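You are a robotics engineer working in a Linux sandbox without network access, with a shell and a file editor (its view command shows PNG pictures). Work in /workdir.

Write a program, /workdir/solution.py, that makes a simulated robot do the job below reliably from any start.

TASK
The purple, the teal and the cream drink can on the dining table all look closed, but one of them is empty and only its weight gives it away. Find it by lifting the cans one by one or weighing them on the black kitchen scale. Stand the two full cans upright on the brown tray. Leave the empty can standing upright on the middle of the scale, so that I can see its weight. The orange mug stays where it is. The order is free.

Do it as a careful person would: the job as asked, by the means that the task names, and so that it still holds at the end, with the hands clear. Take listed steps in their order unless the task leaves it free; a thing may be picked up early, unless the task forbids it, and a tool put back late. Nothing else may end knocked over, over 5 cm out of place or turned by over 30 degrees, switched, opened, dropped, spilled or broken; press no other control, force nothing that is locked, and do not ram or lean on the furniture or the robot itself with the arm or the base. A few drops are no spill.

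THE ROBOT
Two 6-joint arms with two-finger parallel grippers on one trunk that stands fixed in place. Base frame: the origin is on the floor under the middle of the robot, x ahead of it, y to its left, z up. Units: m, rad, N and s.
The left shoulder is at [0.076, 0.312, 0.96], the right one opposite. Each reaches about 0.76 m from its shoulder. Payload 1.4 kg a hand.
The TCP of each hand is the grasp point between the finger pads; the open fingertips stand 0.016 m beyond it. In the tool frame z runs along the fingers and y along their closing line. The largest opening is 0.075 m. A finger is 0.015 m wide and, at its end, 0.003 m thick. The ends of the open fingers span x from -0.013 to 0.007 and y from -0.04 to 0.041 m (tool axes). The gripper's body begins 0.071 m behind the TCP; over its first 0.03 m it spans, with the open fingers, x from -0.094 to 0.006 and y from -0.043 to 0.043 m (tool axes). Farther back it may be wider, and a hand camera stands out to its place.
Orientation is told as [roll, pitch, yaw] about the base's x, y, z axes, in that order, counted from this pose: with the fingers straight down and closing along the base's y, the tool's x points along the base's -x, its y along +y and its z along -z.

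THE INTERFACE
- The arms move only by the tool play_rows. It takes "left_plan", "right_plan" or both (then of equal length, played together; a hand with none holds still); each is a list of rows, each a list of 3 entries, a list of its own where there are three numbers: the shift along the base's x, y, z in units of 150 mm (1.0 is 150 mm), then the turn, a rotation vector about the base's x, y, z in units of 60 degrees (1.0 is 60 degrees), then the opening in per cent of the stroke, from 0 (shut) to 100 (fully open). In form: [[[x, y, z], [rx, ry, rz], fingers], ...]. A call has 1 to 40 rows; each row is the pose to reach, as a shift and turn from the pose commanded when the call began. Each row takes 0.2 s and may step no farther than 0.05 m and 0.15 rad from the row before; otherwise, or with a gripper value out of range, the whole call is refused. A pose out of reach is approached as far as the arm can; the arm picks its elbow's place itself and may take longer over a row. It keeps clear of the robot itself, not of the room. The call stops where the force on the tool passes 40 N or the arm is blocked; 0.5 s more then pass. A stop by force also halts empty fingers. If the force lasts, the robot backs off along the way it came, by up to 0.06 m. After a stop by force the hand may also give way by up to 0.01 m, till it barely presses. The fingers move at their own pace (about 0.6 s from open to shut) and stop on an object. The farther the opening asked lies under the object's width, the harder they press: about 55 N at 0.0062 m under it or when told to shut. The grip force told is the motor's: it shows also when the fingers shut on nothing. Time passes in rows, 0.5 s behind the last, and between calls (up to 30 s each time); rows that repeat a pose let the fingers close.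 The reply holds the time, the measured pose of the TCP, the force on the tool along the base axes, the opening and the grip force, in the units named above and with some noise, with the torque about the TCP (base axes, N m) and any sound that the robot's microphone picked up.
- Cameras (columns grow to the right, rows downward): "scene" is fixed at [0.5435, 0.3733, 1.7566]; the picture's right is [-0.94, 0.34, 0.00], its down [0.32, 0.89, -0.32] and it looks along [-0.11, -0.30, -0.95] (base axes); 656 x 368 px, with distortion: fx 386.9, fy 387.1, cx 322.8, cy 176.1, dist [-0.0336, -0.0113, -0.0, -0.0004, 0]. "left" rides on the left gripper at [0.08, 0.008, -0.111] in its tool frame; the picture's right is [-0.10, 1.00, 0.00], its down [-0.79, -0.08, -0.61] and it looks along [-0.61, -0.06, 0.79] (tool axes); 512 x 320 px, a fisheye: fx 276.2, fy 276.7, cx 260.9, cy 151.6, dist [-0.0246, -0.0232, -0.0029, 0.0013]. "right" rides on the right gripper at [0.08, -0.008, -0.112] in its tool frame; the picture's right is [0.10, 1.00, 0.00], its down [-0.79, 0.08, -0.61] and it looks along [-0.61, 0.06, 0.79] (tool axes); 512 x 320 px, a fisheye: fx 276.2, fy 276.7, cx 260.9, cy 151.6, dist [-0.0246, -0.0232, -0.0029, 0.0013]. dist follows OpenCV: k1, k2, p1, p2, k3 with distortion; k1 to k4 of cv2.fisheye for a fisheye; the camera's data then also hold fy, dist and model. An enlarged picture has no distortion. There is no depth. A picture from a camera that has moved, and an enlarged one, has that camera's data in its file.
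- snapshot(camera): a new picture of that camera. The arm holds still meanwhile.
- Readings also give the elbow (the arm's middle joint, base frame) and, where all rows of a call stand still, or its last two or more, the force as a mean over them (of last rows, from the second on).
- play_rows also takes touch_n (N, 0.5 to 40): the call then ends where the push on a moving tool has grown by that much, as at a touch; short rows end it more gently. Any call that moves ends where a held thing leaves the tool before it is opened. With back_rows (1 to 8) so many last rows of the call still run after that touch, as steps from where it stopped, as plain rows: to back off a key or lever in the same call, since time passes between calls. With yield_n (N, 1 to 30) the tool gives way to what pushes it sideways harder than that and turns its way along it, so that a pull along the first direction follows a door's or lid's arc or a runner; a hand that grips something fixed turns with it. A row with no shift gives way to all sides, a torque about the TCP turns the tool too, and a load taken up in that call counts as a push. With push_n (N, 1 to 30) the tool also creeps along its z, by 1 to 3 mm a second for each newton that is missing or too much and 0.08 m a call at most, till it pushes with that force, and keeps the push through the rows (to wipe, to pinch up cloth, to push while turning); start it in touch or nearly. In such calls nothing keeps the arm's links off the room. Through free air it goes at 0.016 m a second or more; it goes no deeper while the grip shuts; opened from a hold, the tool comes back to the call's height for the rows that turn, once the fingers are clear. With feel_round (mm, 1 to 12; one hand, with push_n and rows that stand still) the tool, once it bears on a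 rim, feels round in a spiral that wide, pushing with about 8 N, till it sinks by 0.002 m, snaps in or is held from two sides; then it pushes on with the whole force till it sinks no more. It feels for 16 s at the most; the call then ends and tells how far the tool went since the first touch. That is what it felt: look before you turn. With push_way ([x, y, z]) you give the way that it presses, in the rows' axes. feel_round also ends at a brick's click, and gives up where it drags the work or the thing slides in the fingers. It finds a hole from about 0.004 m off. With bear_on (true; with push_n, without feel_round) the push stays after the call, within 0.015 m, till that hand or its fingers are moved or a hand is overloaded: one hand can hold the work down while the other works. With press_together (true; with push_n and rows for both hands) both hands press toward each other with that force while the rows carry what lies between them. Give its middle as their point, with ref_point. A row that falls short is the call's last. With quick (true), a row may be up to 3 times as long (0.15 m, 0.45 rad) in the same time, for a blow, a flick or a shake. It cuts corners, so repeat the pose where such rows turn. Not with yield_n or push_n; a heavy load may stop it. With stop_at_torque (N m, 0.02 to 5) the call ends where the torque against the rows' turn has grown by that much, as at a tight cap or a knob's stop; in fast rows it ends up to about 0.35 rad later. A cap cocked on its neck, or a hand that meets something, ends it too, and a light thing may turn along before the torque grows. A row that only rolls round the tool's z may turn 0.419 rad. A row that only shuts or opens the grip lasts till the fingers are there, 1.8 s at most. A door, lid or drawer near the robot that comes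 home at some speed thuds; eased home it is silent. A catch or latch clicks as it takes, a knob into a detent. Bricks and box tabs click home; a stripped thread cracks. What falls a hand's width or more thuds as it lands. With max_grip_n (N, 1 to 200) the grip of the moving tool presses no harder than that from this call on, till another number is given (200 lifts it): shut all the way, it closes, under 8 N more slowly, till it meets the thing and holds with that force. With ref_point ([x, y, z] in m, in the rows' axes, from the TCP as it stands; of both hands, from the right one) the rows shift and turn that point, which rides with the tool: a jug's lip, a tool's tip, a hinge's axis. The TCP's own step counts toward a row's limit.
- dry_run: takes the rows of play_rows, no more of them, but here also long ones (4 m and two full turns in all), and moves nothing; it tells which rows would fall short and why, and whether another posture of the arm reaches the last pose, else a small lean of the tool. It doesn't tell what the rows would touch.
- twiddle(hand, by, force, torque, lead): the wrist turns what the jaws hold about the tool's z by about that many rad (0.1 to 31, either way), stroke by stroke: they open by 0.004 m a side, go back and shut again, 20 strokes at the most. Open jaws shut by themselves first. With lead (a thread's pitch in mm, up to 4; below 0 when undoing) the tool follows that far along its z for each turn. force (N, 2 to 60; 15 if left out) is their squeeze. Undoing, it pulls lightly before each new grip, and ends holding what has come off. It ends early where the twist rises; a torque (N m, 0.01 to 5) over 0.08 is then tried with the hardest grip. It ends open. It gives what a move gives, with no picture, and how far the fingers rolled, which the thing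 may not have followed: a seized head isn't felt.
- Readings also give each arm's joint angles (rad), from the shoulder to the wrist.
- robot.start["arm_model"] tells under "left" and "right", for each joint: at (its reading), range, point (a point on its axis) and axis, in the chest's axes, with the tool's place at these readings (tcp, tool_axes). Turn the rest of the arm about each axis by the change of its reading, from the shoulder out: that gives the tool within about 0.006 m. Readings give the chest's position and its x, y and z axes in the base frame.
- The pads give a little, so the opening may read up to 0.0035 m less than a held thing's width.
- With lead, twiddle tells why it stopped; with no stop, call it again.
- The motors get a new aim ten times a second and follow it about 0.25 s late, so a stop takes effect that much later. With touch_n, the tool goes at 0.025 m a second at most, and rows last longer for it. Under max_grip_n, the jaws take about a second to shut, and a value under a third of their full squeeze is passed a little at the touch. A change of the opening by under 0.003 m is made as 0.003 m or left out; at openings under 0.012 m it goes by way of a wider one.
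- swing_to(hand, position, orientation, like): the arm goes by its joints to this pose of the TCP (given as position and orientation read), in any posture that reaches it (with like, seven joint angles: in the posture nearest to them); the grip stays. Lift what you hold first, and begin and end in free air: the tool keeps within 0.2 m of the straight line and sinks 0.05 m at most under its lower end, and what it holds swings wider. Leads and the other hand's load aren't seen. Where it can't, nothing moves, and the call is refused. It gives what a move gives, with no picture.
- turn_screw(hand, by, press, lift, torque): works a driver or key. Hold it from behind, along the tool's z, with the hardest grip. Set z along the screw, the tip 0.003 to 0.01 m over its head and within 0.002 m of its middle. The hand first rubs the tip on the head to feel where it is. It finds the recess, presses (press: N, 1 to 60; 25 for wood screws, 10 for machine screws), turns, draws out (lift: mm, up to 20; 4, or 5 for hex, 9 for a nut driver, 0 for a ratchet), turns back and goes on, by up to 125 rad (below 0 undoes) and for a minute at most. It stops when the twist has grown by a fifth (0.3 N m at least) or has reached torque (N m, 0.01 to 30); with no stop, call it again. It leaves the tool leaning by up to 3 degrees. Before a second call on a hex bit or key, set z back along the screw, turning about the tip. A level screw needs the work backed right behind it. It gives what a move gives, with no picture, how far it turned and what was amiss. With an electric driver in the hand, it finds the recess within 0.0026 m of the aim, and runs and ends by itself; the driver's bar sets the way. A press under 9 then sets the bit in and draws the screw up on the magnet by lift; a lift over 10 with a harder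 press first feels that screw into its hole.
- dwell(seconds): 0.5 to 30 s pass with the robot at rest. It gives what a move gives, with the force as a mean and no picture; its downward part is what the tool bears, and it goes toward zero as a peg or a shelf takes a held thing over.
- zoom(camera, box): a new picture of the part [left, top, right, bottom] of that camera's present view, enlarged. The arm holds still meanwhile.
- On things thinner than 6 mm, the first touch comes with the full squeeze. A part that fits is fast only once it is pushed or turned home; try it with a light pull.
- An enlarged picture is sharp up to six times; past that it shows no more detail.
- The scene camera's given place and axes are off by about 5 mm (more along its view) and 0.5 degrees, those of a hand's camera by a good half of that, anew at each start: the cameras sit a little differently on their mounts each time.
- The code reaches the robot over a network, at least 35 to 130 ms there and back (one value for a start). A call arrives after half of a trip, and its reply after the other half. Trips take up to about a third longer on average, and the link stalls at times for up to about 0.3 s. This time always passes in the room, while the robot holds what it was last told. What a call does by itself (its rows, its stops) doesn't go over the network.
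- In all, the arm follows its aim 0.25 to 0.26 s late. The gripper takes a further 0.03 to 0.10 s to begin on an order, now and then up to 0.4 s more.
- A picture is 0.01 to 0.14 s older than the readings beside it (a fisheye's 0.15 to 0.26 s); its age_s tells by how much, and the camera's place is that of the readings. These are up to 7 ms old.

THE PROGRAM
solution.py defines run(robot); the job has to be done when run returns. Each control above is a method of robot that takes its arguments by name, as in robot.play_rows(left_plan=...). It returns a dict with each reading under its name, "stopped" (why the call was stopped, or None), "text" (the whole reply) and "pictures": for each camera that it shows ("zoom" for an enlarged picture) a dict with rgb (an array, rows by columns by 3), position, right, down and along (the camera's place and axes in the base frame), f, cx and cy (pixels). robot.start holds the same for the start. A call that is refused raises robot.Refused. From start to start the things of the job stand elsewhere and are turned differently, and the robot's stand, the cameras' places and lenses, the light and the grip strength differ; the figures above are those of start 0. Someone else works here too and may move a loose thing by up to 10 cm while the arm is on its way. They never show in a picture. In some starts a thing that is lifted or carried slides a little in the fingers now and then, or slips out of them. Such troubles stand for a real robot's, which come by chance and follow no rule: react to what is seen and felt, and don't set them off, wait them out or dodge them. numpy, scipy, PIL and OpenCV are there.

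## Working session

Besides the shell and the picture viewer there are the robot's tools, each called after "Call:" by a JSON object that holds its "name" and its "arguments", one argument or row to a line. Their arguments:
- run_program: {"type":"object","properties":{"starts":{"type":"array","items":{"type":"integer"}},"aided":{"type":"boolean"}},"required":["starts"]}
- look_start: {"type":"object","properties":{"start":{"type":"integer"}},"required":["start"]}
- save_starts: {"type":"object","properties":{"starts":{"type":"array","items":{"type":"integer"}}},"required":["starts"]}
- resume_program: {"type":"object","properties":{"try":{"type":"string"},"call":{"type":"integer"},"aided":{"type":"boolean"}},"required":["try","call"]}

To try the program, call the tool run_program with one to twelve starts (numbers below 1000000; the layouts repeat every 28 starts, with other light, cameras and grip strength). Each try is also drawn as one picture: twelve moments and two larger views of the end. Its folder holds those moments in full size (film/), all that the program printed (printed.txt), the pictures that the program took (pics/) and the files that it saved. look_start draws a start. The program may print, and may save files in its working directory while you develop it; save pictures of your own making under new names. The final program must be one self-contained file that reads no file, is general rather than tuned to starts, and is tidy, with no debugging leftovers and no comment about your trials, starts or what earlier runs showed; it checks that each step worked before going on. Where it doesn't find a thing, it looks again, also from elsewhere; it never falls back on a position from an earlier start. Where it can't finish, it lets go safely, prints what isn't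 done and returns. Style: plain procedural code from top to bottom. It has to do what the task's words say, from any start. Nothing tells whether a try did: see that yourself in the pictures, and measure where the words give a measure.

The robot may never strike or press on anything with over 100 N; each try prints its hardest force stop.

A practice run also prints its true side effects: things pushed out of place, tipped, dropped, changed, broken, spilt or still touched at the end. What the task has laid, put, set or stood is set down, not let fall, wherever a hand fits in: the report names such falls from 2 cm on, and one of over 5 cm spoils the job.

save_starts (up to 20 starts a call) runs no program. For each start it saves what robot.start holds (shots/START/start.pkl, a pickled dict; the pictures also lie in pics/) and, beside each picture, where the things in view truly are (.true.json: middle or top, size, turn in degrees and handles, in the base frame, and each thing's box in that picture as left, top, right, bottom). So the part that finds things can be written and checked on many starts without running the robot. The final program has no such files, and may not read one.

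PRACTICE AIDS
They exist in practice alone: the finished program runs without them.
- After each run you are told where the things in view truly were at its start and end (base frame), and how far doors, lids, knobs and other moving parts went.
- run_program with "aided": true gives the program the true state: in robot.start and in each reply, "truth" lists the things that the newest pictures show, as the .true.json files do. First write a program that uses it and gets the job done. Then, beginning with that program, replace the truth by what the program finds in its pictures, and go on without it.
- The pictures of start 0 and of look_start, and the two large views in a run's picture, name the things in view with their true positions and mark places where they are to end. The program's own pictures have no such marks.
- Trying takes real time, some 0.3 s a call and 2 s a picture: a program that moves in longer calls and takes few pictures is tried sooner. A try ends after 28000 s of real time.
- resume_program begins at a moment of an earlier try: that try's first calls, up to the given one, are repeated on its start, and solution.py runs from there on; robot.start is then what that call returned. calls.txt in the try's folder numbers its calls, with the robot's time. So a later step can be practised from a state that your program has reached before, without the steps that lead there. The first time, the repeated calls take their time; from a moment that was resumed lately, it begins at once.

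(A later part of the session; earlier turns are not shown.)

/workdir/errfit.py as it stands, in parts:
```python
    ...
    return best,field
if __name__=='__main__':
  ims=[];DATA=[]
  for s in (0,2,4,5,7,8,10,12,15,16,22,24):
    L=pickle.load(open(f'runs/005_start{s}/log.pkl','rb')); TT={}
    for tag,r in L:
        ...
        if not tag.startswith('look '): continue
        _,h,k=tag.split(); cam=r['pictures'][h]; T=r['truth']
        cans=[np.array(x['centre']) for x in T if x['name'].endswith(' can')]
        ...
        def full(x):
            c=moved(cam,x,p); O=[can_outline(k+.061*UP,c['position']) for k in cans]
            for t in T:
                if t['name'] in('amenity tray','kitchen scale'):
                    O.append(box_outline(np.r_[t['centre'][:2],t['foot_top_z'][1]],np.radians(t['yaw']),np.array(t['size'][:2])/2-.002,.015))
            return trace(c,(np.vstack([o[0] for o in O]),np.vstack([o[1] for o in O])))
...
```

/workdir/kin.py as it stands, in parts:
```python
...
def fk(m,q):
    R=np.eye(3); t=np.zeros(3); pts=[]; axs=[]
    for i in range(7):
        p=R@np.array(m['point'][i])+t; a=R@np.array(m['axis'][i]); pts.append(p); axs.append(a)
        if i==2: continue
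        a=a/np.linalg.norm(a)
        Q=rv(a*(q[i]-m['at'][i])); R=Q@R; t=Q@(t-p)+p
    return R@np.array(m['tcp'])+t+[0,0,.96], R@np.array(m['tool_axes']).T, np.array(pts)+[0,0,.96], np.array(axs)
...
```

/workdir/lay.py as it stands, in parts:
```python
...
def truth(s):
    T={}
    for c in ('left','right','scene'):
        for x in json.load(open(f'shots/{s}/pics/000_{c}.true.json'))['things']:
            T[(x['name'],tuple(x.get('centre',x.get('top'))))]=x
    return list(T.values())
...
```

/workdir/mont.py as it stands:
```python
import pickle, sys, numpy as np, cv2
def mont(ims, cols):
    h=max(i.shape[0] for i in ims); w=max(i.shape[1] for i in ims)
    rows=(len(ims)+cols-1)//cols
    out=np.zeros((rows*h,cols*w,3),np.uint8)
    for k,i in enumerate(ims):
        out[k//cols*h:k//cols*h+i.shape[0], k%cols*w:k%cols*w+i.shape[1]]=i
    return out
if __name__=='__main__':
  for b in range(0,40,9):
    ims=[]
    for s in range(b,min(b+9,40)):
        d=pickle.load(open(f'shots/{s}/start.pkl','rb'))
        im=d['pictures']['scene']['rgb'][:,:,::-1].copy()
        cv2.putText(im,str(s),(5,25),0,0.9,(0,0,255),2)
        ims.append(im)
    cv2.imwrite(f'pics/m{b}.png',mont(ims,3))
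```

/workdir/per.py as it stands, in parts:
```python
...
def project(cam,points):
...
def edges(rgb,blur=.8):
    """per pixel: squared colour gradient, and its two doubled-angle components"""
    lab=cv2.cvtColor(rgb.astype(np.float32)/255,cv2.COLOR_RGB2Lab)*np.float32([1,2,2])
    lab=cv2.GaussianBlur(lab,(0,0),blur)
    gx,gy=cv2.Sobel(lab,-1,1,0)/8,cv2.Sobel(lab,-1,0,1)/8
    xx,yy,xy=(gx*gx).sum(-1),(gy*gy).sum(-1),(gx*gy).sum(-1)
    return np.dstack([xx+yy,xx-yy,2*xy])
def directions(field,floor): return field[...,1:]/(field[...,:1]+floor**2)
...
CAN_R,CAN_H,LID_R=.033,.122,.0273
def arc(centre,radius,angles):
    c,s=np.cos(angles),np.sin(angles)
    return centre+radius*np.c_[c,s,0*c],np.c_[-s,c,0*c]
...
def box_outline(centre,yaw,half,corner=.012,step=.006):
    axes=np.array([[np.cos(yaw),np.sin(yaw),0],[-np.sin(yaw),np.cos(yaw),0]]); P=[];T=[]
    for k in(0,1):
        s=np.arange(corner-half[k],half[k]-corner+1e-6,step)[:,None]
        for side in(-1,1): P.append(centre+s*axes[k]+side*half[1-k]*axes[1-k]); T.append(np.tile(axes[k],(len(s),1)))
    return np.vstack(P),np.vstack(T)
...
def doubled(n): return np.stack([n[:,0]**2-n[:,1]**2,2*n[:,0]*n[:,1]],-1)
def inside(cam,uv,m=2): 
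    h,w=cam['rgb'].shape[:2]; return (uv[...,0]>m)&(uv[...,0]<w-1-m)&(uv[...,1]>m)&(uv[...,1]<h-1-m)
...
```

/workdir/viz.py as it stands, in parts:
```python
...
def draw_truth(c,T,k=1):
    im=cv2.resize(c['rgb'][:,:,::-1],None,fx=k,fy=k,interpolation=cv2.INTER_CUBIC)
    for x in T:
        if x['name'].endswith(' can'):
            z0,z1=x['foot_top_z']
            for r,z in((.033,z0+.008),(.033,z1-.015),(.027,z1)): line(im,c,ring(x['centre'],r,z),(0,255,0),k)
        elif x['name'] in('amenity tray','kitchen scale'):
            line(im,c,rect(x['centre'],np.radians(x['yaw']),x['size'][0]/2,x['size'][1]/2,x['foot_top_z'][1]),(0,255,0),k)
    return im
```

View /workdir/pics/a.png

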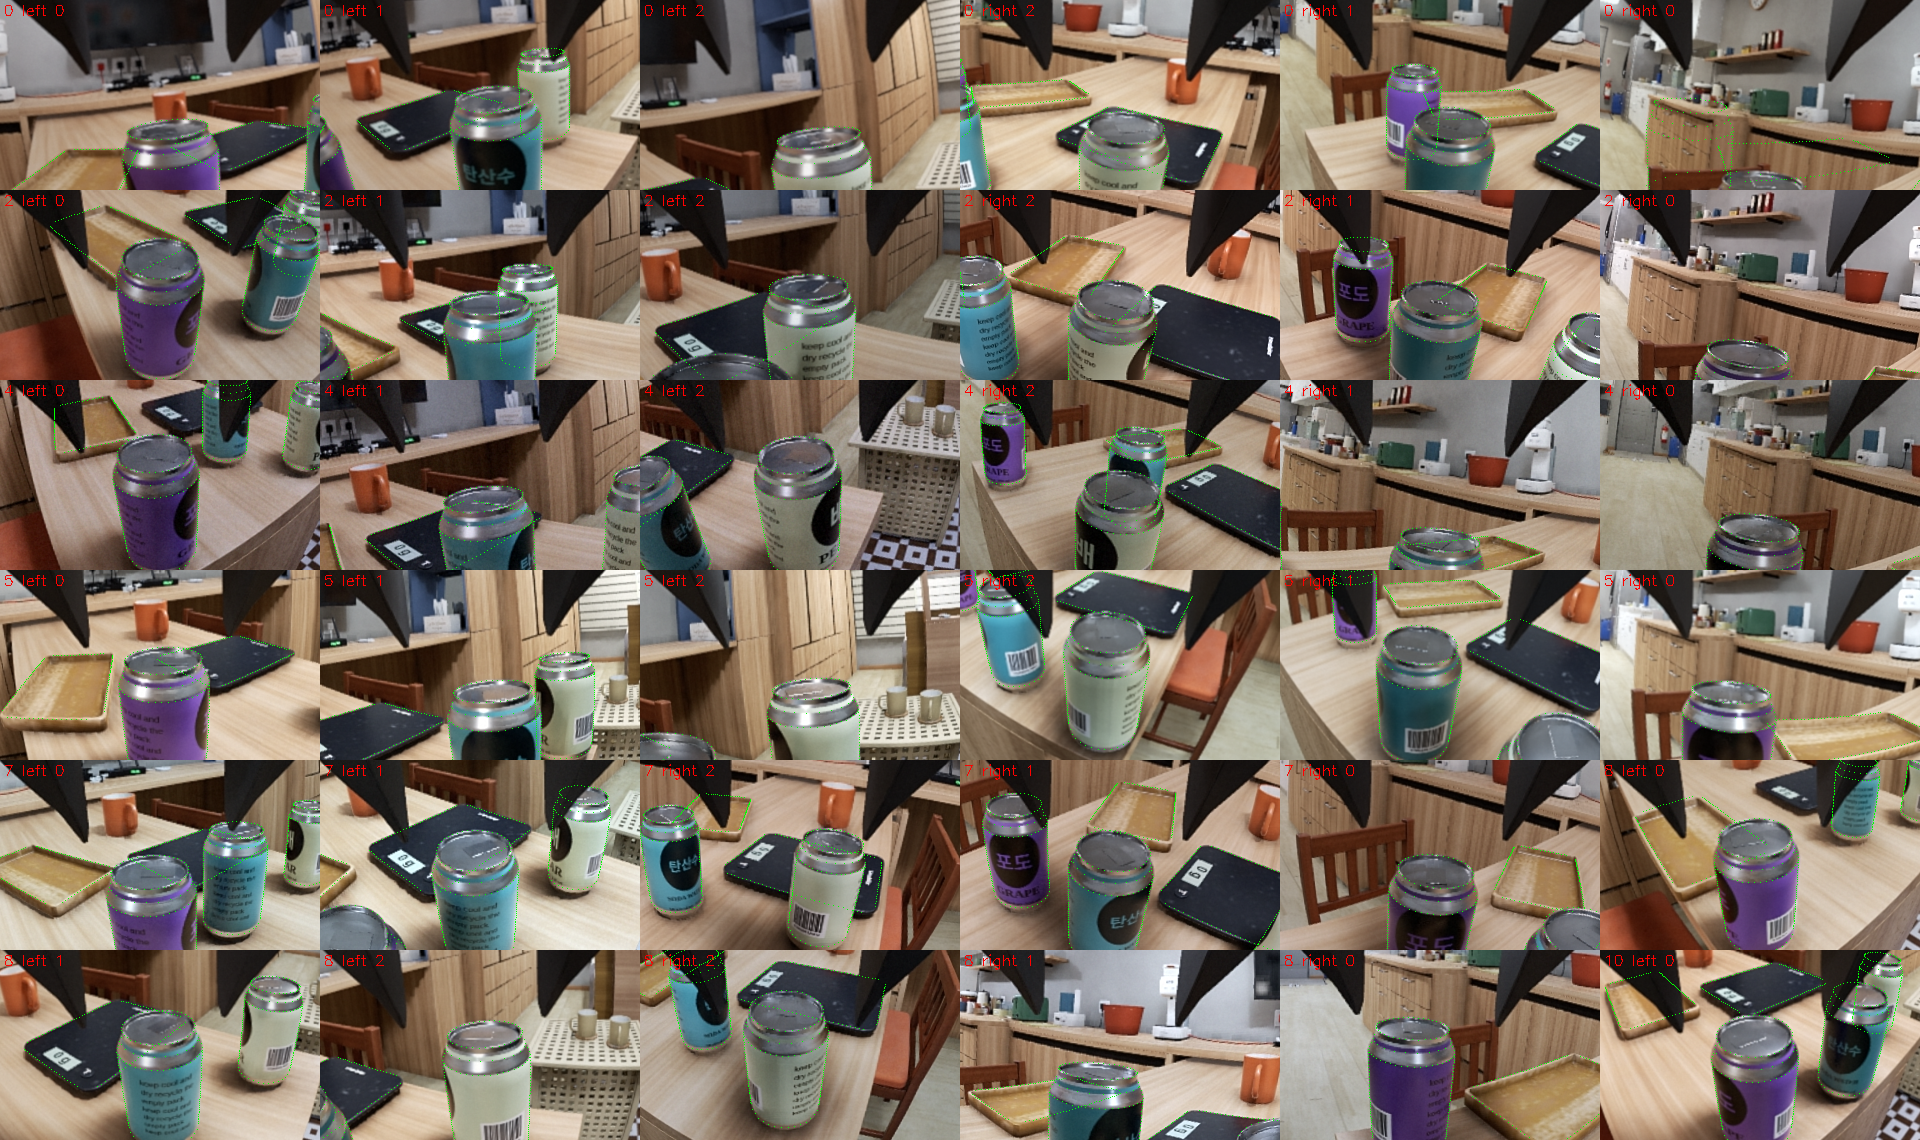

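```bash
cd /workdir; cat > errmodel.py <<'E'
import pickle,numpy as np
from kin import *
np.set_printoptions(precision=1,suppress=True,linewidth=190)
D=[d for d in pickle.load(open('errdata.pkl','rb')) if d['sc']/d['n']>.6 and d['n']>90]
M=pickle.load(open('shots/0/start.pkl','rb'))['arm_model']
I=[0,1,3,4,5,6]
for mode in('joints','joints+tool','joints+base','joints+tool+base'):
  res=[];sol=[];loo=[]
  for s in sorted({d['s'] for d in D}):
    for h in('left','right'):
        G=[d for d in D if d['s']==s and d['h']==h]
        if len(G)<2: continue
        A=[];b=[]
        for d in G:
            p,R,pts,axs=fk(M[h],d['q']); J=np.r_[np.cross(axs,p-pts).T,axs.T][:,I]*np.radians(2)
            st=.01 if 'tool' in mode else .002; sb=.008 if 'base' in mode else 1e-5
            J=np.c_[J,np.r_[R*st,0*R],np.r_[0*R,R*.003],np.r_[np.eye(3)*sb,0*R]]
            W=np.r_[[1/.001]*3,[1/.006]*3]; A.append(J*W[:,None]); b.append(d['x2']*W)
        def solve(A,b):
            A=np.vstack(A);b=np.concatenate(b); return np.linalg.solve(A.T@A+np.eye(A.shape[1]),A.T@b)
        x=solve(A,b); res+=[(bb-a@x)/W for a,bb in zip(A,b)]; sol.append(x)
        x1=solve(A[:1],b[:1]); loo.append((b[-1]-A[-1]@x1)/W)
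        if mode=='joints+tool+base': print(s,h,'deg',x[:6]*2,'tool mm',x[6:9]*st*1e3,'base',x[12:]*sb*1e3)
  res=np.array(res);loo=np.array(loo)
  print(mode,'rms',np.sqrt((res**2).mean(0))*[1e3,1e3,1e3,57,57,57],'predict last from first',np.sqrt((loo**2).mean(0))*[1e3,1e3,1e3,57,57,57],'mean',loo.mean(0)*[1e3,1e3,1e3,57,57,57])
E
python3 errmodel.py
```

```text
joints rms [1.6 1.6 1.  0.4 0.2 0.3] predict last from first [3.3 5.7 4.3 0.8 0.4 0.5] mean [-0.9  1.7 -0.7 -0.   0.1 -0. ]
joints+tool rms [1.  1.4 0.9 0.3 0.2 0.3] predict last from first [3.8 5.7 3.1 0.9 0.4 0.5] mean [ 0.1  2.1 -2.6 -0.  -0.  -0. ]
joints+base rms [0.6 0.9 0.7 0.3 0.2 0.3] predict last from first [4.6 4.2 3.  0.8 0.4 0.5] mean [-0.4  0.9 -1.7 -0.   0.  -0. ]
0 left deg [-0.   1.1  0.5  1.   1.6 -0.3] tool mm [2.1 2.6 1.8] base [ 8.1 -2.5  4.5]
0 right deg [ 1.3 -0.3 -1.2 -2.  -1.2 -0.6] tool mm [ 5.2 -2.4 -1.9] base [-8.9 -6.8 -1.4]
2 left deg [-0.6  1.5  0.2  1.6 -1.2  0.8] tool mm [-1.8  6.3 -0.3] base [ 9.1 -2.7  0.5]
2 right deg [ 0.9  0.  -1.  -0.7  1.9 -1.6] tool mm [0.1 2.1 1.8] base [-4.9 -0.7 -0.8]
4 left deg [-0.6  0.5  0.5 -0.1 -1.  -3.7] tool mm [ 3.8 -1.6  1.9] base [ 5.3 -0.5  2.8]
5 left deg [-0.6  1.5 -0.2  0.9 -0.2  0.4] tool mm [ 1.  -1.2 -2.4] base [8.5 1.8 0.1]
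5 right deg [-0.4  1.2  1.2  1.9  1.8 -0. ] tool mm [-6.1  2.4 -3.1] base [8.5 1.3 2.7]
7 left deg [-0.1  0.8 -0.1 -1.7 -0.8 -1.6] tool mm [-1.4  2.2 -3.7] base [-2.2  0.5 -0. ]
7 right deg [-0.1  1.2 -0.6 -1.8  2.2 -1.2] tool mm [ 1.  5. -8.] base [-7.   1.9  1. ]
8 left deg [-0.9  1.5  0.1  0.4 -0.9 -1.3] tool mm [-0.8  1.7 -7. ] base [-0.1 -2.4  0.5]
8 right deg [-0.6  1.2  0.6  2.6 -0.2  0.7] tool mm [ 0.5  3.1 -2.8] base [15.9 -5.7  1.6]
10 left deg [ 0.1  1.  -0.4  0.1 -0.6  1.3] tool mm [ 1.4  1.5 -0.3] base [ 3.3 -0.1  0.5]
10 right deg [-0.8  0.5  0.3  0.5 -0.4  3.8] tool mm [-1.6  9.  -1. ] base [ 3.4 -7.1  1.3]
12 left deg [-0.7  2.5  0.9  0.7 -0.4 -2.4] tool mm [-3.6 -4.  -9.5] base [9.6 6.4 0.3]
12 right deg [-0.2  0.9  0.2  0.4  0.   1.8] tool mm [-1.2 -1.  -5.5] base [1.8 0.4 0.6]
15 left deg [-0.1  1.7  1.2 -1.9  0.   5.3] tool mm [ -3.7 -10.1 -12.2] base [15.8  8.6 -2. ]
15 right deg [ 0.2  0.6 -0.8 -1.7  1.1  2.5] tool mm [ 4.3  4.  -1. ] base [-3.6 -2.9 -3.3]
16 left deg [-0.6  0.2  1.2  0.8 -0.5  0.3] tool mm [-0.6  1.7 -1.7] base [11.6 -0.3 -0.2]
16 right deg [ 0.1 -0.3  0.1 -0.1 -0.5 -2.5] tool mm [-0.1 -1.3 -2.6] base [ 0.9  2.9 -2.7]
22 left deg [-0.3  1.1 -0.5  1.7 -0.3 -3.6] tool mm [ 5.6 -2.2  0.4] base [ 7.7 -1.5  3.7]
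22 right deg [ 0.2 -0.5 -0.7 -0.8 -0.1 -3.8] tool mm [ 5.5  7.2 -1.1] base [-3.1  0.8 -3.1]
24 left deg [-0.9  1.1  1.   0.  -1.8 -2.1] tool mm [ -4.5  -5.3 -10.4] base [18.7 -0.9 -3.5]
24 right deg [-1.2  1.8 -1.5 -0.1 -2.9  3.1] tool mm [ 0.7  7.2 -1.2] base [-2.7 -8.5 -1.9]
joints+tool+base rms [0.5 0.7 0.5 0.3 0.2 0.3] predict last from first [4.4 4.8 3.  0.9 0.4 0.5] mean [-0.1  1.6 -2.5 -0.  -0.   0. ]
```

```bash
cd /workdir; cat > errmodel2.py <<'E'
import pickle,numpy as np
from kin import *
np.set_printoptions(precision=1,suppress=True,linewidth=190)
D=[d for d in pickle.load(open('errdata.pkl','rb')) if d['sc']/d['n']>.6 and d['n']>90]
I=[0,1,3,4,5,6]
def jac(m,q):
    p,R,pts,axs=fk(m,q); return np.r_[np.cross(axs,p-pts).T,axs.T][:,I],R
SD=np.radians([.6,1,.8,1.5,1.3,2.5]); MEAN=np.radians([0,.8,0,0,0,0])
for mode,st,sb in(('start',.002,.0001),('start',.002,.003),('start',.002,.008),('starttool',.002,.0001),('none',.002,.008)):
  res=[];sol=[];loo=[];cost=0
  for s in sorted({d['s'] for d in D}):
    M=pickle.load(open(f'shots/{s}/start.pkl','rb'))['arm_model']
    for h in('left','right'):
        G=[d for d in D if d['s']==s and d['h']==h]
        if len(G)<2: continue
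        A=[];b=[]; J0,R00=jac(M[h],M[h]['at']); J0[3:]=0
        for d in G:
            J,R=jac(M[h],d['q'])
            if mode=='start': J=J-J0
            if mode=='starttool': J[:3]-=R@R00.T@J0[:3]
            bb=d['x2']-J@MEAN
            J=np.c_[J*SD,np.r_[R*st,0*R],np.r_[0*R,R*.003],np.r_[np.eye(3)*sb,0*R]]
            W=np.r_[[1/.001]*3,[1/.006]*3]; A.append(J*W[:,None]); b.append(bb*W)
        def solve(A,b):
            A=np.vstack(A);b=np.concatenate(b); return np.linalg.solve(A.T@A+np.eye(A.shape[1]),A.T@b)
        x=solve(A,b); res+=[(bb-a@x)/W for a,bb in zip(A,b)]; sol.append(x)
        AA=np.vstack(A); C=AA@AA.T+np.eye(len(AA)); bb=np.concatenate(b); cost+=bb@np.linalg.solve(C,bb)+np.linalg.slogdet(C)[1]
        x1=solve(A[:1],b[:1]); loo.append((b[-1]-A[-1]@x1)/W)
  res=np.array(res);loo=np.array(loo);sol=np.array(sol)
  print(mode,st,sb,'cost %.0f'%cost,'rms',np.sqrt((res**2).mean(0))*[1e3,1e3,1e3,57,57,57],'predict',np.sqrt((loo**2).mean(0))*[1e3,1e3,1e3,57,57,57]); print('    mean',sol.mean(0),'sd',sol.std(0))
E
python3 errmodel2.py
```

```text
start 0.002 0.0001 cost 1437 rms [1.5 1.4 1.1 0.4 0.3 0.3] predict [2.3 5.2 3.6 0.8 0.3 0.5]
    mean [-0.  -0.3  0.4  0.3 -0.1 -0.   0.5  1.   0.2 -0.  -0.5 -0.   0.1  0.  -0.1] sd [0.9 0.7 1.2 1.  0.9 1.  1.1 2.3 1.1 0.6 0.5 0.1 0.1 0.2 0.1]
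start 0.002 0.003 cost 1151 rms [0.8 1.  0.7 0.3 0.2 0.3] predict [2.6 4.  2.8 0.8 0.3 0.5]
    mean [-0.1 -0.1  0.3  0.1 -0.1 -0.   0.3  0.3 -0.3  0.  -0.3  0.   0.7  0.3 -0.6] sd [0.7 0.5 0.8 0.9 0.9 1.  0.5 0.7 0.7 0.3 0.2 0.1 1.2 1.3 0.5]
start 0.002 0.008 cost 1145 rms [0.7 0.9 0.6 0.3 0.2 0.3] predict [3.3 3.6 2.2 0.8 0.3 0.5]
    mean [-0.2  0.   0.4 -0.  -0.1 -0.   0.3  0.1 -0.5  0.  -0.2  0.   0.4  0.2 -0.3] sd [0.6 0.5 0.8 0.9 0.9 1.  0.3 0.7 0.6 0.2 0.2 0.1 0.6 0.6 0.3]
starttool 0.002 0.0001 cost 1726 rms [1.7 1.8 1.  0.4 0.2 0.3] predict [3.4 7.2 4.4 0.9 0.3 0.5]
    mean [-0.8  0.3 -0.3  0.1 -0.3 -0.1 -0.5  1.1  1.1  0.   0.1  0.   0.1  0.  -0.1] sd [1.5 1.2 0.9 0.9 0.9 1.  1.6 2.5 1.6 0.2 0.6 0.1 0.2 0.1 0.1]
none 0.002 0.008 cost 1167 rms [0.7 0.9 0.6 0.3 0.2 0.3] predict [3.1 3.9 2.1 0.8 0.3 0.5]
    mean [-0.2  0.   0.3  0.  -0.1 -0.   0.2  0.1 -0.6  0.1 -0.1  0.   0.4  0.   0.2] sd [0.6 0.5 0.6 0.9 0.9 1.  0.4 0.7 0.7 0.2 0.2 0.1 1.1 0.5 0.3]
```

```bash
cd /workdir; cat > scn.py <<'E'
import pickle,sys,json
from per import *
from viz import mont
TABLE=.747
def top_view(cam,z,centre,half,pixel):
    xs=centre[0]+np.arange(-half[0],half[0],pixel); ys=centre[1]+np.arange(-half[1],half[1],pixel)
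    grid=np.stack([*np.meshgrid(xs,ys),np.full((len(ys),len(xs)),z)],-1)
    uv=project(cam,grid)
    return cv2.remap(cam['rgb'],uv.astype(np.float32),None,cv2.INTER_CUBIC,borderMode=cv2.BORDER_REPLICATE),grid,inside(cam,uv)
def stencil(outline,pixel):
    P,T=outline; r=int(np.abs(P).max()/pixel)+2; K=np.zeros((2*r+1,2*r+1,2),np.float32)
    ij=np.round(P[:,:2]/pixel).astype(int)+r
    np.add.at(K,(ij[:,1],ij[:,0]),-doubled(T)/len(P)); return K
def match(dirs,outline,pixel):
    K=stencil(outline,pixel); return sum(cv2.filter2D(dirs[...,k],-1,K[...,k],borderType=cv2.BORDER_CONSTANT) for k in(0,1))
def lab_of(rgb): return cv2.cvtColor(rgb.astype(np.float32)/255,cv2.COLOR_RGB2Lab)
def lids(cam,n=6):
    px=.0015
    view,grid,seen=top_view(cam,TABLE+CAN_H,(.55,.02),(.33,.34),px)
    dirs=directions(edges(view,.8),2.)*seen[...,None]
    s=match(dirs,arc(np.zeros(3),.0268,np.linspace(0,2*np.pi,120,endpoint=False)),px)
    lab=lab_of(view); warm=cv2.blur(lab[...,2],(21,21)); red=cv2.blur(lab[...,1],(21,21)); out=[]
    for _ in range(n):
        i,j=np.unravel_index(s.argmax(),s.shape); out.append((s[i,j],grid[i,j],warm[i,j],red[i,j])); cv2.circle(s,(int(j),int(i)),int(.05/px),-1,-1)
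    return out
def boxes(cam,half,z,inset):
    px=.002
    view,grid,seen=top_view(cam,z,(.62,.02),(.33,.40),px)
    dirs=cv2.GaussianBlur(directions(edges(view,.8),2.)*seen[...,None],(0,0),1.); C=[]
    for yaw in np.radians(np.arange(0,180,3)):
        s=match(dirs,box_outline(np.zeros(3),yaw,np.array(half)-inset,step=.002),px)
        i,j=np.unravel_index(s.argmax(),s.shape); C.append((s[i,j],grid[i,j],yaw))
    C.sort(key=lambda c:-c[0]); b=C[0]
    other=[c for c in C if np.linalg.norm(c[1]-b[1])>.03][0]
    return b,other
if __name__=='__main__':
  np.set_printoptions(precision=1,suppress=True,linewidth=190)
  for s in (0,2,4,5,7,8,10,12,15,16,22,24):
    L=dict(pickle.load(open(f'runs/005_start{s}/log.pkl','rb'))[::-1])
    from lay import truth
    T=truth(s); cans=[np.array(x['centre'][:2]) for x in T if x['name'].endswith(' can')]
    for tag in('scene','cans'):
        cam=list(L[tag]['pictures'].values())[0]
        print(s,tag,'f%4.0f'%cam['f'],' | '.join('%.2f b%3.0f a%2.0f d%3.0f'%(sc,w,r,1e3*min(np.linalg.norm(p[:2]-c) for c in cans)) for sc,p,w,r in lids(cam,5)))
    cam=L['scene']['pictures']['scene']; o=''
    for name,half,z,inset in(('amenity tray',(.12,.07),.769,.003),('kitchen scale',(.085,.11),.765,0.001)):
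        t=[x for x in T if x['name']==name][0]; b,other=boxes(cam,half,z,inset)
        o+='   %s %.2f (%.2f) %s %.0f'%(name,b[0],other[0],(b[1][:2]-t['centre'][:2])*1e3,(np.degrees(b[2])-t['yaw']+90)%180-90)
    print(o)
E
time python3 scn.py
```

```text
0 scene f 387 0.74 b -1 a-0 d  7 | 0.71 b -2 a-0 d 11 | 0.66 b -4 a 3 d159 | 0.65 b -4 a 4 d144 | 0.65 b -4 a 4 d 66
0 cans f 567 0.84 b -1 a-0 d  7 | 0.83 b -1 a-0 d  7 | 0.76 b -3 a-0 d  5 | 0.60 b -3 a 4 d159 | 0.59 b -4 a 4 d 65
   amenity tray 0.88 (0.60) [-4.  7.] 0   kitchen scale 0.90 (0.60) [-6.  5.] 0
2 scene f 368 0.80 b -8 a 1 d 16 | 0.80 b -5 a 0 d 15 | 0.78 b -5 a 1 d 16 | 0.61 b -6 a 4 d257 | 0.60 b -7 a 4 d222
2 cans f 564 0.87 b -8 a 1 d 16 | 0.84 b -5 a 1 d 16 | 0.82 b -5 a 1 d 16 | 0.55 b -7 a 4 d222 | 0.54 b -6 a 4 d257Traceback (most recent call last):
  File "/workdir/scn.py", line 47, in <module>
    t=[x for x in T if x['name']==name][0]; b,other=boxes(cam,half,z,inset)
      ~~~~~~~~~~~~~~~~~~~~~~~~~~~~~~~~~^^^
IndexError: list index out of range

real	0m2.596s
user	0m2.448s
sys	0m0.190s
```

```bash
cd /workdir && ls && cat per.py && cat errfit.py
```

```text
errdata.pkl
errfit.py
errmodel.py
errmodel2.py
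exp
kin.py
lay.py
mont.py
per.py
pics
runs
scn.py
shots
solution.py
start0
tab.py
viz.py
import numpy as np, cv2
from scipy.spatial.transform import Rotation
UP=np.array([0.,0,1])
def rot(v): return Rotation.from_rotvec(v).as_matrix()
def project(cam,points):
    d=np.asarray(points,float)-cam['position']; x,y,z=d@cam['right'],d@cam['down'],d@cam['along']
    if cam.get('model')=='fisheye':
        r=np.maximum(np.hypot(x,y),1e-9); a=np.minimum(np.arctan2(r,z),1.4); k=cam['dist']
        s=a*(1+k[0]*a**2+k[1]*a**4+k[2]*a**6+k[3]*a**8)/r
    else:
        z=np.maximum(z,1e-3); s=1/z
        if cam.get('model')=='radial':
            r2=np.minimum((x*x+y*y)/z**2,1.6); k=cam['dist']; s=s*(1+k[0]*r2+k[1]*r2**2+k[4]*r2**3)
    return np.stack([cam['cx']+cam['f']*x*s,cam['cy']+cam.get('fy',cam['f'])*y*s],-1)
def sample(image,uv):
    flat=np.asarray(uv,np.float32).reshape(-1,uv.shape[-2],2)
    out=cv2.remap(image,flat,None,cv2.INTER_LINEAR,borderMode=cv2.BORDER_CONSTANT,borderValue=0)
    return out.reshape(uv.shape[:-1]+image.shape[2:])
def edges(rgb,blur=.8):
    """per pixel: squared colour gradient, and its two doubled-angle components"""
    lab=cv2.cvtColor(rgb.astype(np.float32)/255,cv2.COLOR_RGB2Lab)*np.float32([1,2,2])
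    lab=cv2.GaussianBlur(lab,(0,0),blur)
    gx,gy=cv2.Sobel(lab,-1,1,0)/8,cv2.Sobel(lab,-1,0,1)/8
    xx,yy,xy=(gx*gx).sum(-1),(gy*gy).sum(-1),(gx*gy).sum(-1)
    return np.dstack([xx+yy,xx-yy,2*xy])
def directions(field,floor): return field[...,1:]/(field[...,:1]+floor**2)
def moved(cam,x,pivot):
    R=rot(x[3:6]); c=dict(cam); c['position']=pivot+R@(cam['position']-pivot)+x[:3]
    for k in('right','down','along'): c[k]=R@cam[k]
    return c
CAN_R,CAN_H,LID_R=.033,.122,.0273
def arc(centre,radius,angles):
    c,s=np.cos(angles),np.sin(angles)
    return centre+radius*np.c_[c,s,0*c],np.c_[-s,c,0*c]
RINGS=((0.0,.0273),(.0052,.0280),(.0085,.0297),(.017,.033),(.106,.033))
def can_outline(top,eye):
    d=eye-top; bearing=np.arctan2(d[1],d[0]); graze=np.arccos(min(CAN_R/np.hypot(*d[:2]),1))
    parts=[arc(top,LID_R,bearing+np.linspace(0,2*np.pi,40,endpoint=False))]
    for (depth,radius),n in zip(RINGS[2:],(10,20,14)):
        parts.append(arc(top-depth*UP,radius,bearing+np.linspace(-.85,.85,n)*graze))
    for side in(-1,1):
        out=np.array([np.cos(bearing+side*graze),np.sin(bearing+side*graze),0])
        depth=np.linspace(.018,.105,36)[:,None]
        parts.append((top+CAN_R*out-depth*UP,np.tile(UP,(36,1))))
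        depth=np.linspace(.006,.015,4)[:,None]
        parts.append((top+(CAN_R-(.017-depth)*.42)*out-depth*UP,np.tile(UP-.42*out,(4,1))))
    return np.vstack([p for p,_ in parts]),np.vstack([t for _,t in parts])
def box_outline(centre,yaw,half,corner=.012,step=.006):
    axes=np.array([[np.cos(yaw),np.sin(yaw),0],[-np.sin(yaw),np.cos(yaw),0]]); P=[];T=[]
    for k in(0,1):
        s=np.arange(corner-half[k],half[k]-corner+1e-6,step)[:,None]
        for side in(-1,1): P.append(centre+s*axes[k]+side*half[1-k]*axes[1-k]); T.append(np.tile(axes[k],(len(s),1)))
    return np.vstack(P),np.vstack(T)
def trace(cam,outline):
    P,T=outline; uv=project(cam,P); t=project(cam,P+1e-4*T)-uv; t/=np.maximum(np.linalg.norm(t,axis=-1,keepdims=True),1e-12)
    return uv,np.stack([-t[:,1],t[:,0]],-1)
def doubled(n): return np.stack([n[:,0]**2-n[:,1]**2,2*n[:,0]*n[:,1]],-1)
def inside(cam,uv,m=2): 
    h,w=cam['rgb'].shape[:2]; return (uv[...,0]>m)&(uv[...,0]<w-1-m)&(uv[...,1]>m)&(uv[...,1]<h-1-m)
def snap_to_edges(field,curve,x,sigma,reaches,use=None,noise=2.):
    """Gauss-Newton: pull curve(x) onto the nearest edges; sigma is the spread of the prior about zero"""
    x=np.array(x,float)
    for reach in reaches:
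        uv,n=curve(x); offs=np.arange(-reach,reach+.01,.5)
        f=sample(field,uv[:,None]+offs[None,:,None]*n[:,None])
        along=np.maximum((f[...,1:]*doubled(n)[:,None]).sum(-1),0)
        peak=np.zeros_like(along); peak[:,1:-1]=(along[:,1:-1]>=along[:,:-2])&(along[:,1:-1]>along[:,2:])
        value=peak*along/(f[...,0]+4)*(1+.25*np.log1p(along/9))*np.exp(-.5*(offs/(.7*reach))**2)
        k=np.clip(value.argmax(1),1,len(offs)-2); i=np.arange(len(k)); w=value[i,k]
        a,b,c=(np.sqrt(along[i,k+j]) for j in(-1,0,1))
        r=offs[k]+.25*np.clip((c-a)/np.maximum(2*b-a-c,1e-6),-1,1)
        if use is not None: w=w*use(uv)
        J=np.stack([((curve(x+1e-3*s*e)[0]-uv)*n).sum(-1)/1e-3 for s,e in zip(sigma,np.eye(len(x)))],-1)
        step=np.zeros(len(x))
        for _ in range(4):
            v=w/(1+((r-J@step)/(.25*reach+.2))**2)/noise**2
            step=np.linalg.solve(J.T@(v[:,None]*J)+np.eye(len(x)),J.T@(v*r)-x/sigma)
        x+=step*sigma
    return x
import pickle,sys
from per import *
from viz import mont,draw_truth
np.set_printoptions(precision=1,suppress=True,linewidth=170)
R0=np.diag([-1.,1,-1])
def find(cam,top,pivot,extra=None):
    field=edges(cam['rgb']); dirs=cv2.GaussianBlur(directions(field,2.),(0,0),.8)
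    view=top-cam['position']; D=np.linalg.norm(view); view/=D
    side=np.cross(view,UP); side/=np.linalg.norm(side)
    out=can_outline(top,cam['position'])
    sh=np.stack(np.meshgrid(np.arange(-56,57,2.),np.arange(-56,57,2.)),-1).reshape(-1,2); C=[]
    for dd in np.arange(-.024,.025,.008):
      for roll in(-.07,0,.07):
        for el in(-.06,0,.06):
            c=moved(cam,np.r_[view*dd,0,0,0],top); c=moved(c,np.r_[0,0,0,view*roll+side*el],top)
            uv,n=trace(c,out)
            s=(sample(dirs,uv[None]+sh[:,None])*doubled(n)).sum((1,2))
            k=s.argmax(); C.append((s[k],c,sh[k]))
    C.sort(key=lambda c:-c[0]); best=None
    for s,c,d in C[:6]:
        uv0=project(c,top)
        # turn the camera about itself to give that shift
        J=np.stack([(project(moved(c,np.r_[0,0,0,a*1e-3],c['position']),top)-uv0)/1e-3 for a in(c['right'],c['down'])],-1)
        a=np.linalg.solve(J,d); c=moved(c,np.r_[0,0,0,a[0]*c['right']+a[1]*c['down']],c['position'])
        M=lambda k:np.c_[k['right'],k['down'],k['along']]
        w=Rotation.from_matrix(M(c)@np.linalg.inv(M(cam))).as_rotvec(); t=c['position']-pivot-rot(w)@(cam['position']-pivot)
        sig=np.r_[[.015]*3,[.07]*3]
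        curve=lambda x:trace(moved(cam,x,pivot),can_outline(top,moved(cam,x,pivot)['position']))
        x=snap_to_edges(field,curve,np.r_[t,w],sig,(5,4,3,2,2),lambda uv:inside(cam,uv))
        uv,n=curve(x); sc=(sample(directions(field,2.),uv[None])[0]*doubled(n)).sum()
        if best is None or sc>best[0]: best=(sc,x,inside(cam,uv).sum())
    return best,field
if __name__=='__main__':
  ims=[];DATA=[]
  for s in (0,2,4,5,7,8,10,12,15,16,22,24):
    L=pickle.load(open(f'runs/005_start{s}/log.pkl','rb')); TT={}
    for tag,r in L:
        if tag=='look': prev=r
        if tag=='scene': T0=r['truth']; cans0=sorted([np.array(x['centre']) for x in T0 if x['name'].endswith(' can')],key=lambda c:-c[1])
        if not tag.startswith('look '): continue
        _,h,k=tag.split(); cam=r['pictures'][h]; T=r['truth']
        cans=[np.array(x['centre']) for x in T if x['name'].endswith(' can')]
        if not cans: continue
        tgt=min(cans,key=lambda c:np.linalg.norm(c-cans0[int(k)])); top=tgt+.061*UP; p=np.array(prev[h+'_position'])
        (sc,x,n),field=find(cam,top,p)
        def full(x):
            c=moved(cam,x,p); O=[can_outline(k+.061*UP,c['position']) for k in cans]
            for t in T:
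                if t['name'] in('amenity tray','kitchen scale'):
                    O.append(box_outline(np.r_[t['centre'][:2],t['foot_top_z'][1]],np.radians(t['yaw']),np.array(t['size'][:2])/2-.002,.015))
            return trace(c,(np.vstack([o[0] for o in O]),np.vstack([o[1] for o in O])))
        x2=snap_to_edges(field,full,x,np.r_[[.015]*3,[.07]*3],(12,10,8,6,5,4,3,2,2),lambda uv:inside(cam,uv))
        R=Rotation.from_euler('xyz',prev[h+'_orientation']).as_matrix()@R0; yaw=prev[h+'_orientation'][2]; Y=rot([0,0,yaw])
        print(s,h,k,'tilt %2.0f'%-np.degrees(prev[h+'_orientation'][1]),'sc %3.0f/%d'%(sc,n),'| t(rad,tan,z)',Y.T@x[:3]*1e3,'w(tool)',np.degrees(R.T@x[3:]),'| full',Y.T@x2[:3]*1e3,np.degrees(R.T@x2[3:]))
        DATA.append(dict(s=s,h=h,q=prev[h+'_joint angles'],p=p,R=R,x=x,x2=x2,sc=sc,n=n))
        im=cv2.resize(cam['rgb'][:,:,::-1],None,fx=1,fy=1)
        for u in full(x2)[0]: cv2.circle(im,tuple(np.round(u).astype(int)),0,(0,255,0))
        ims.append(im[::-1,::-1][130:,96:416].copy()); cv2.putText(ims[-1],f'{s} {h} {k}',(3,15),0,.5,(0,0,255),1)
  pickle.dump(DATA,open('errdata.pkl','wb'))
  cv2.imwrite('pics/a.png',mont(ims[:36],6))
```

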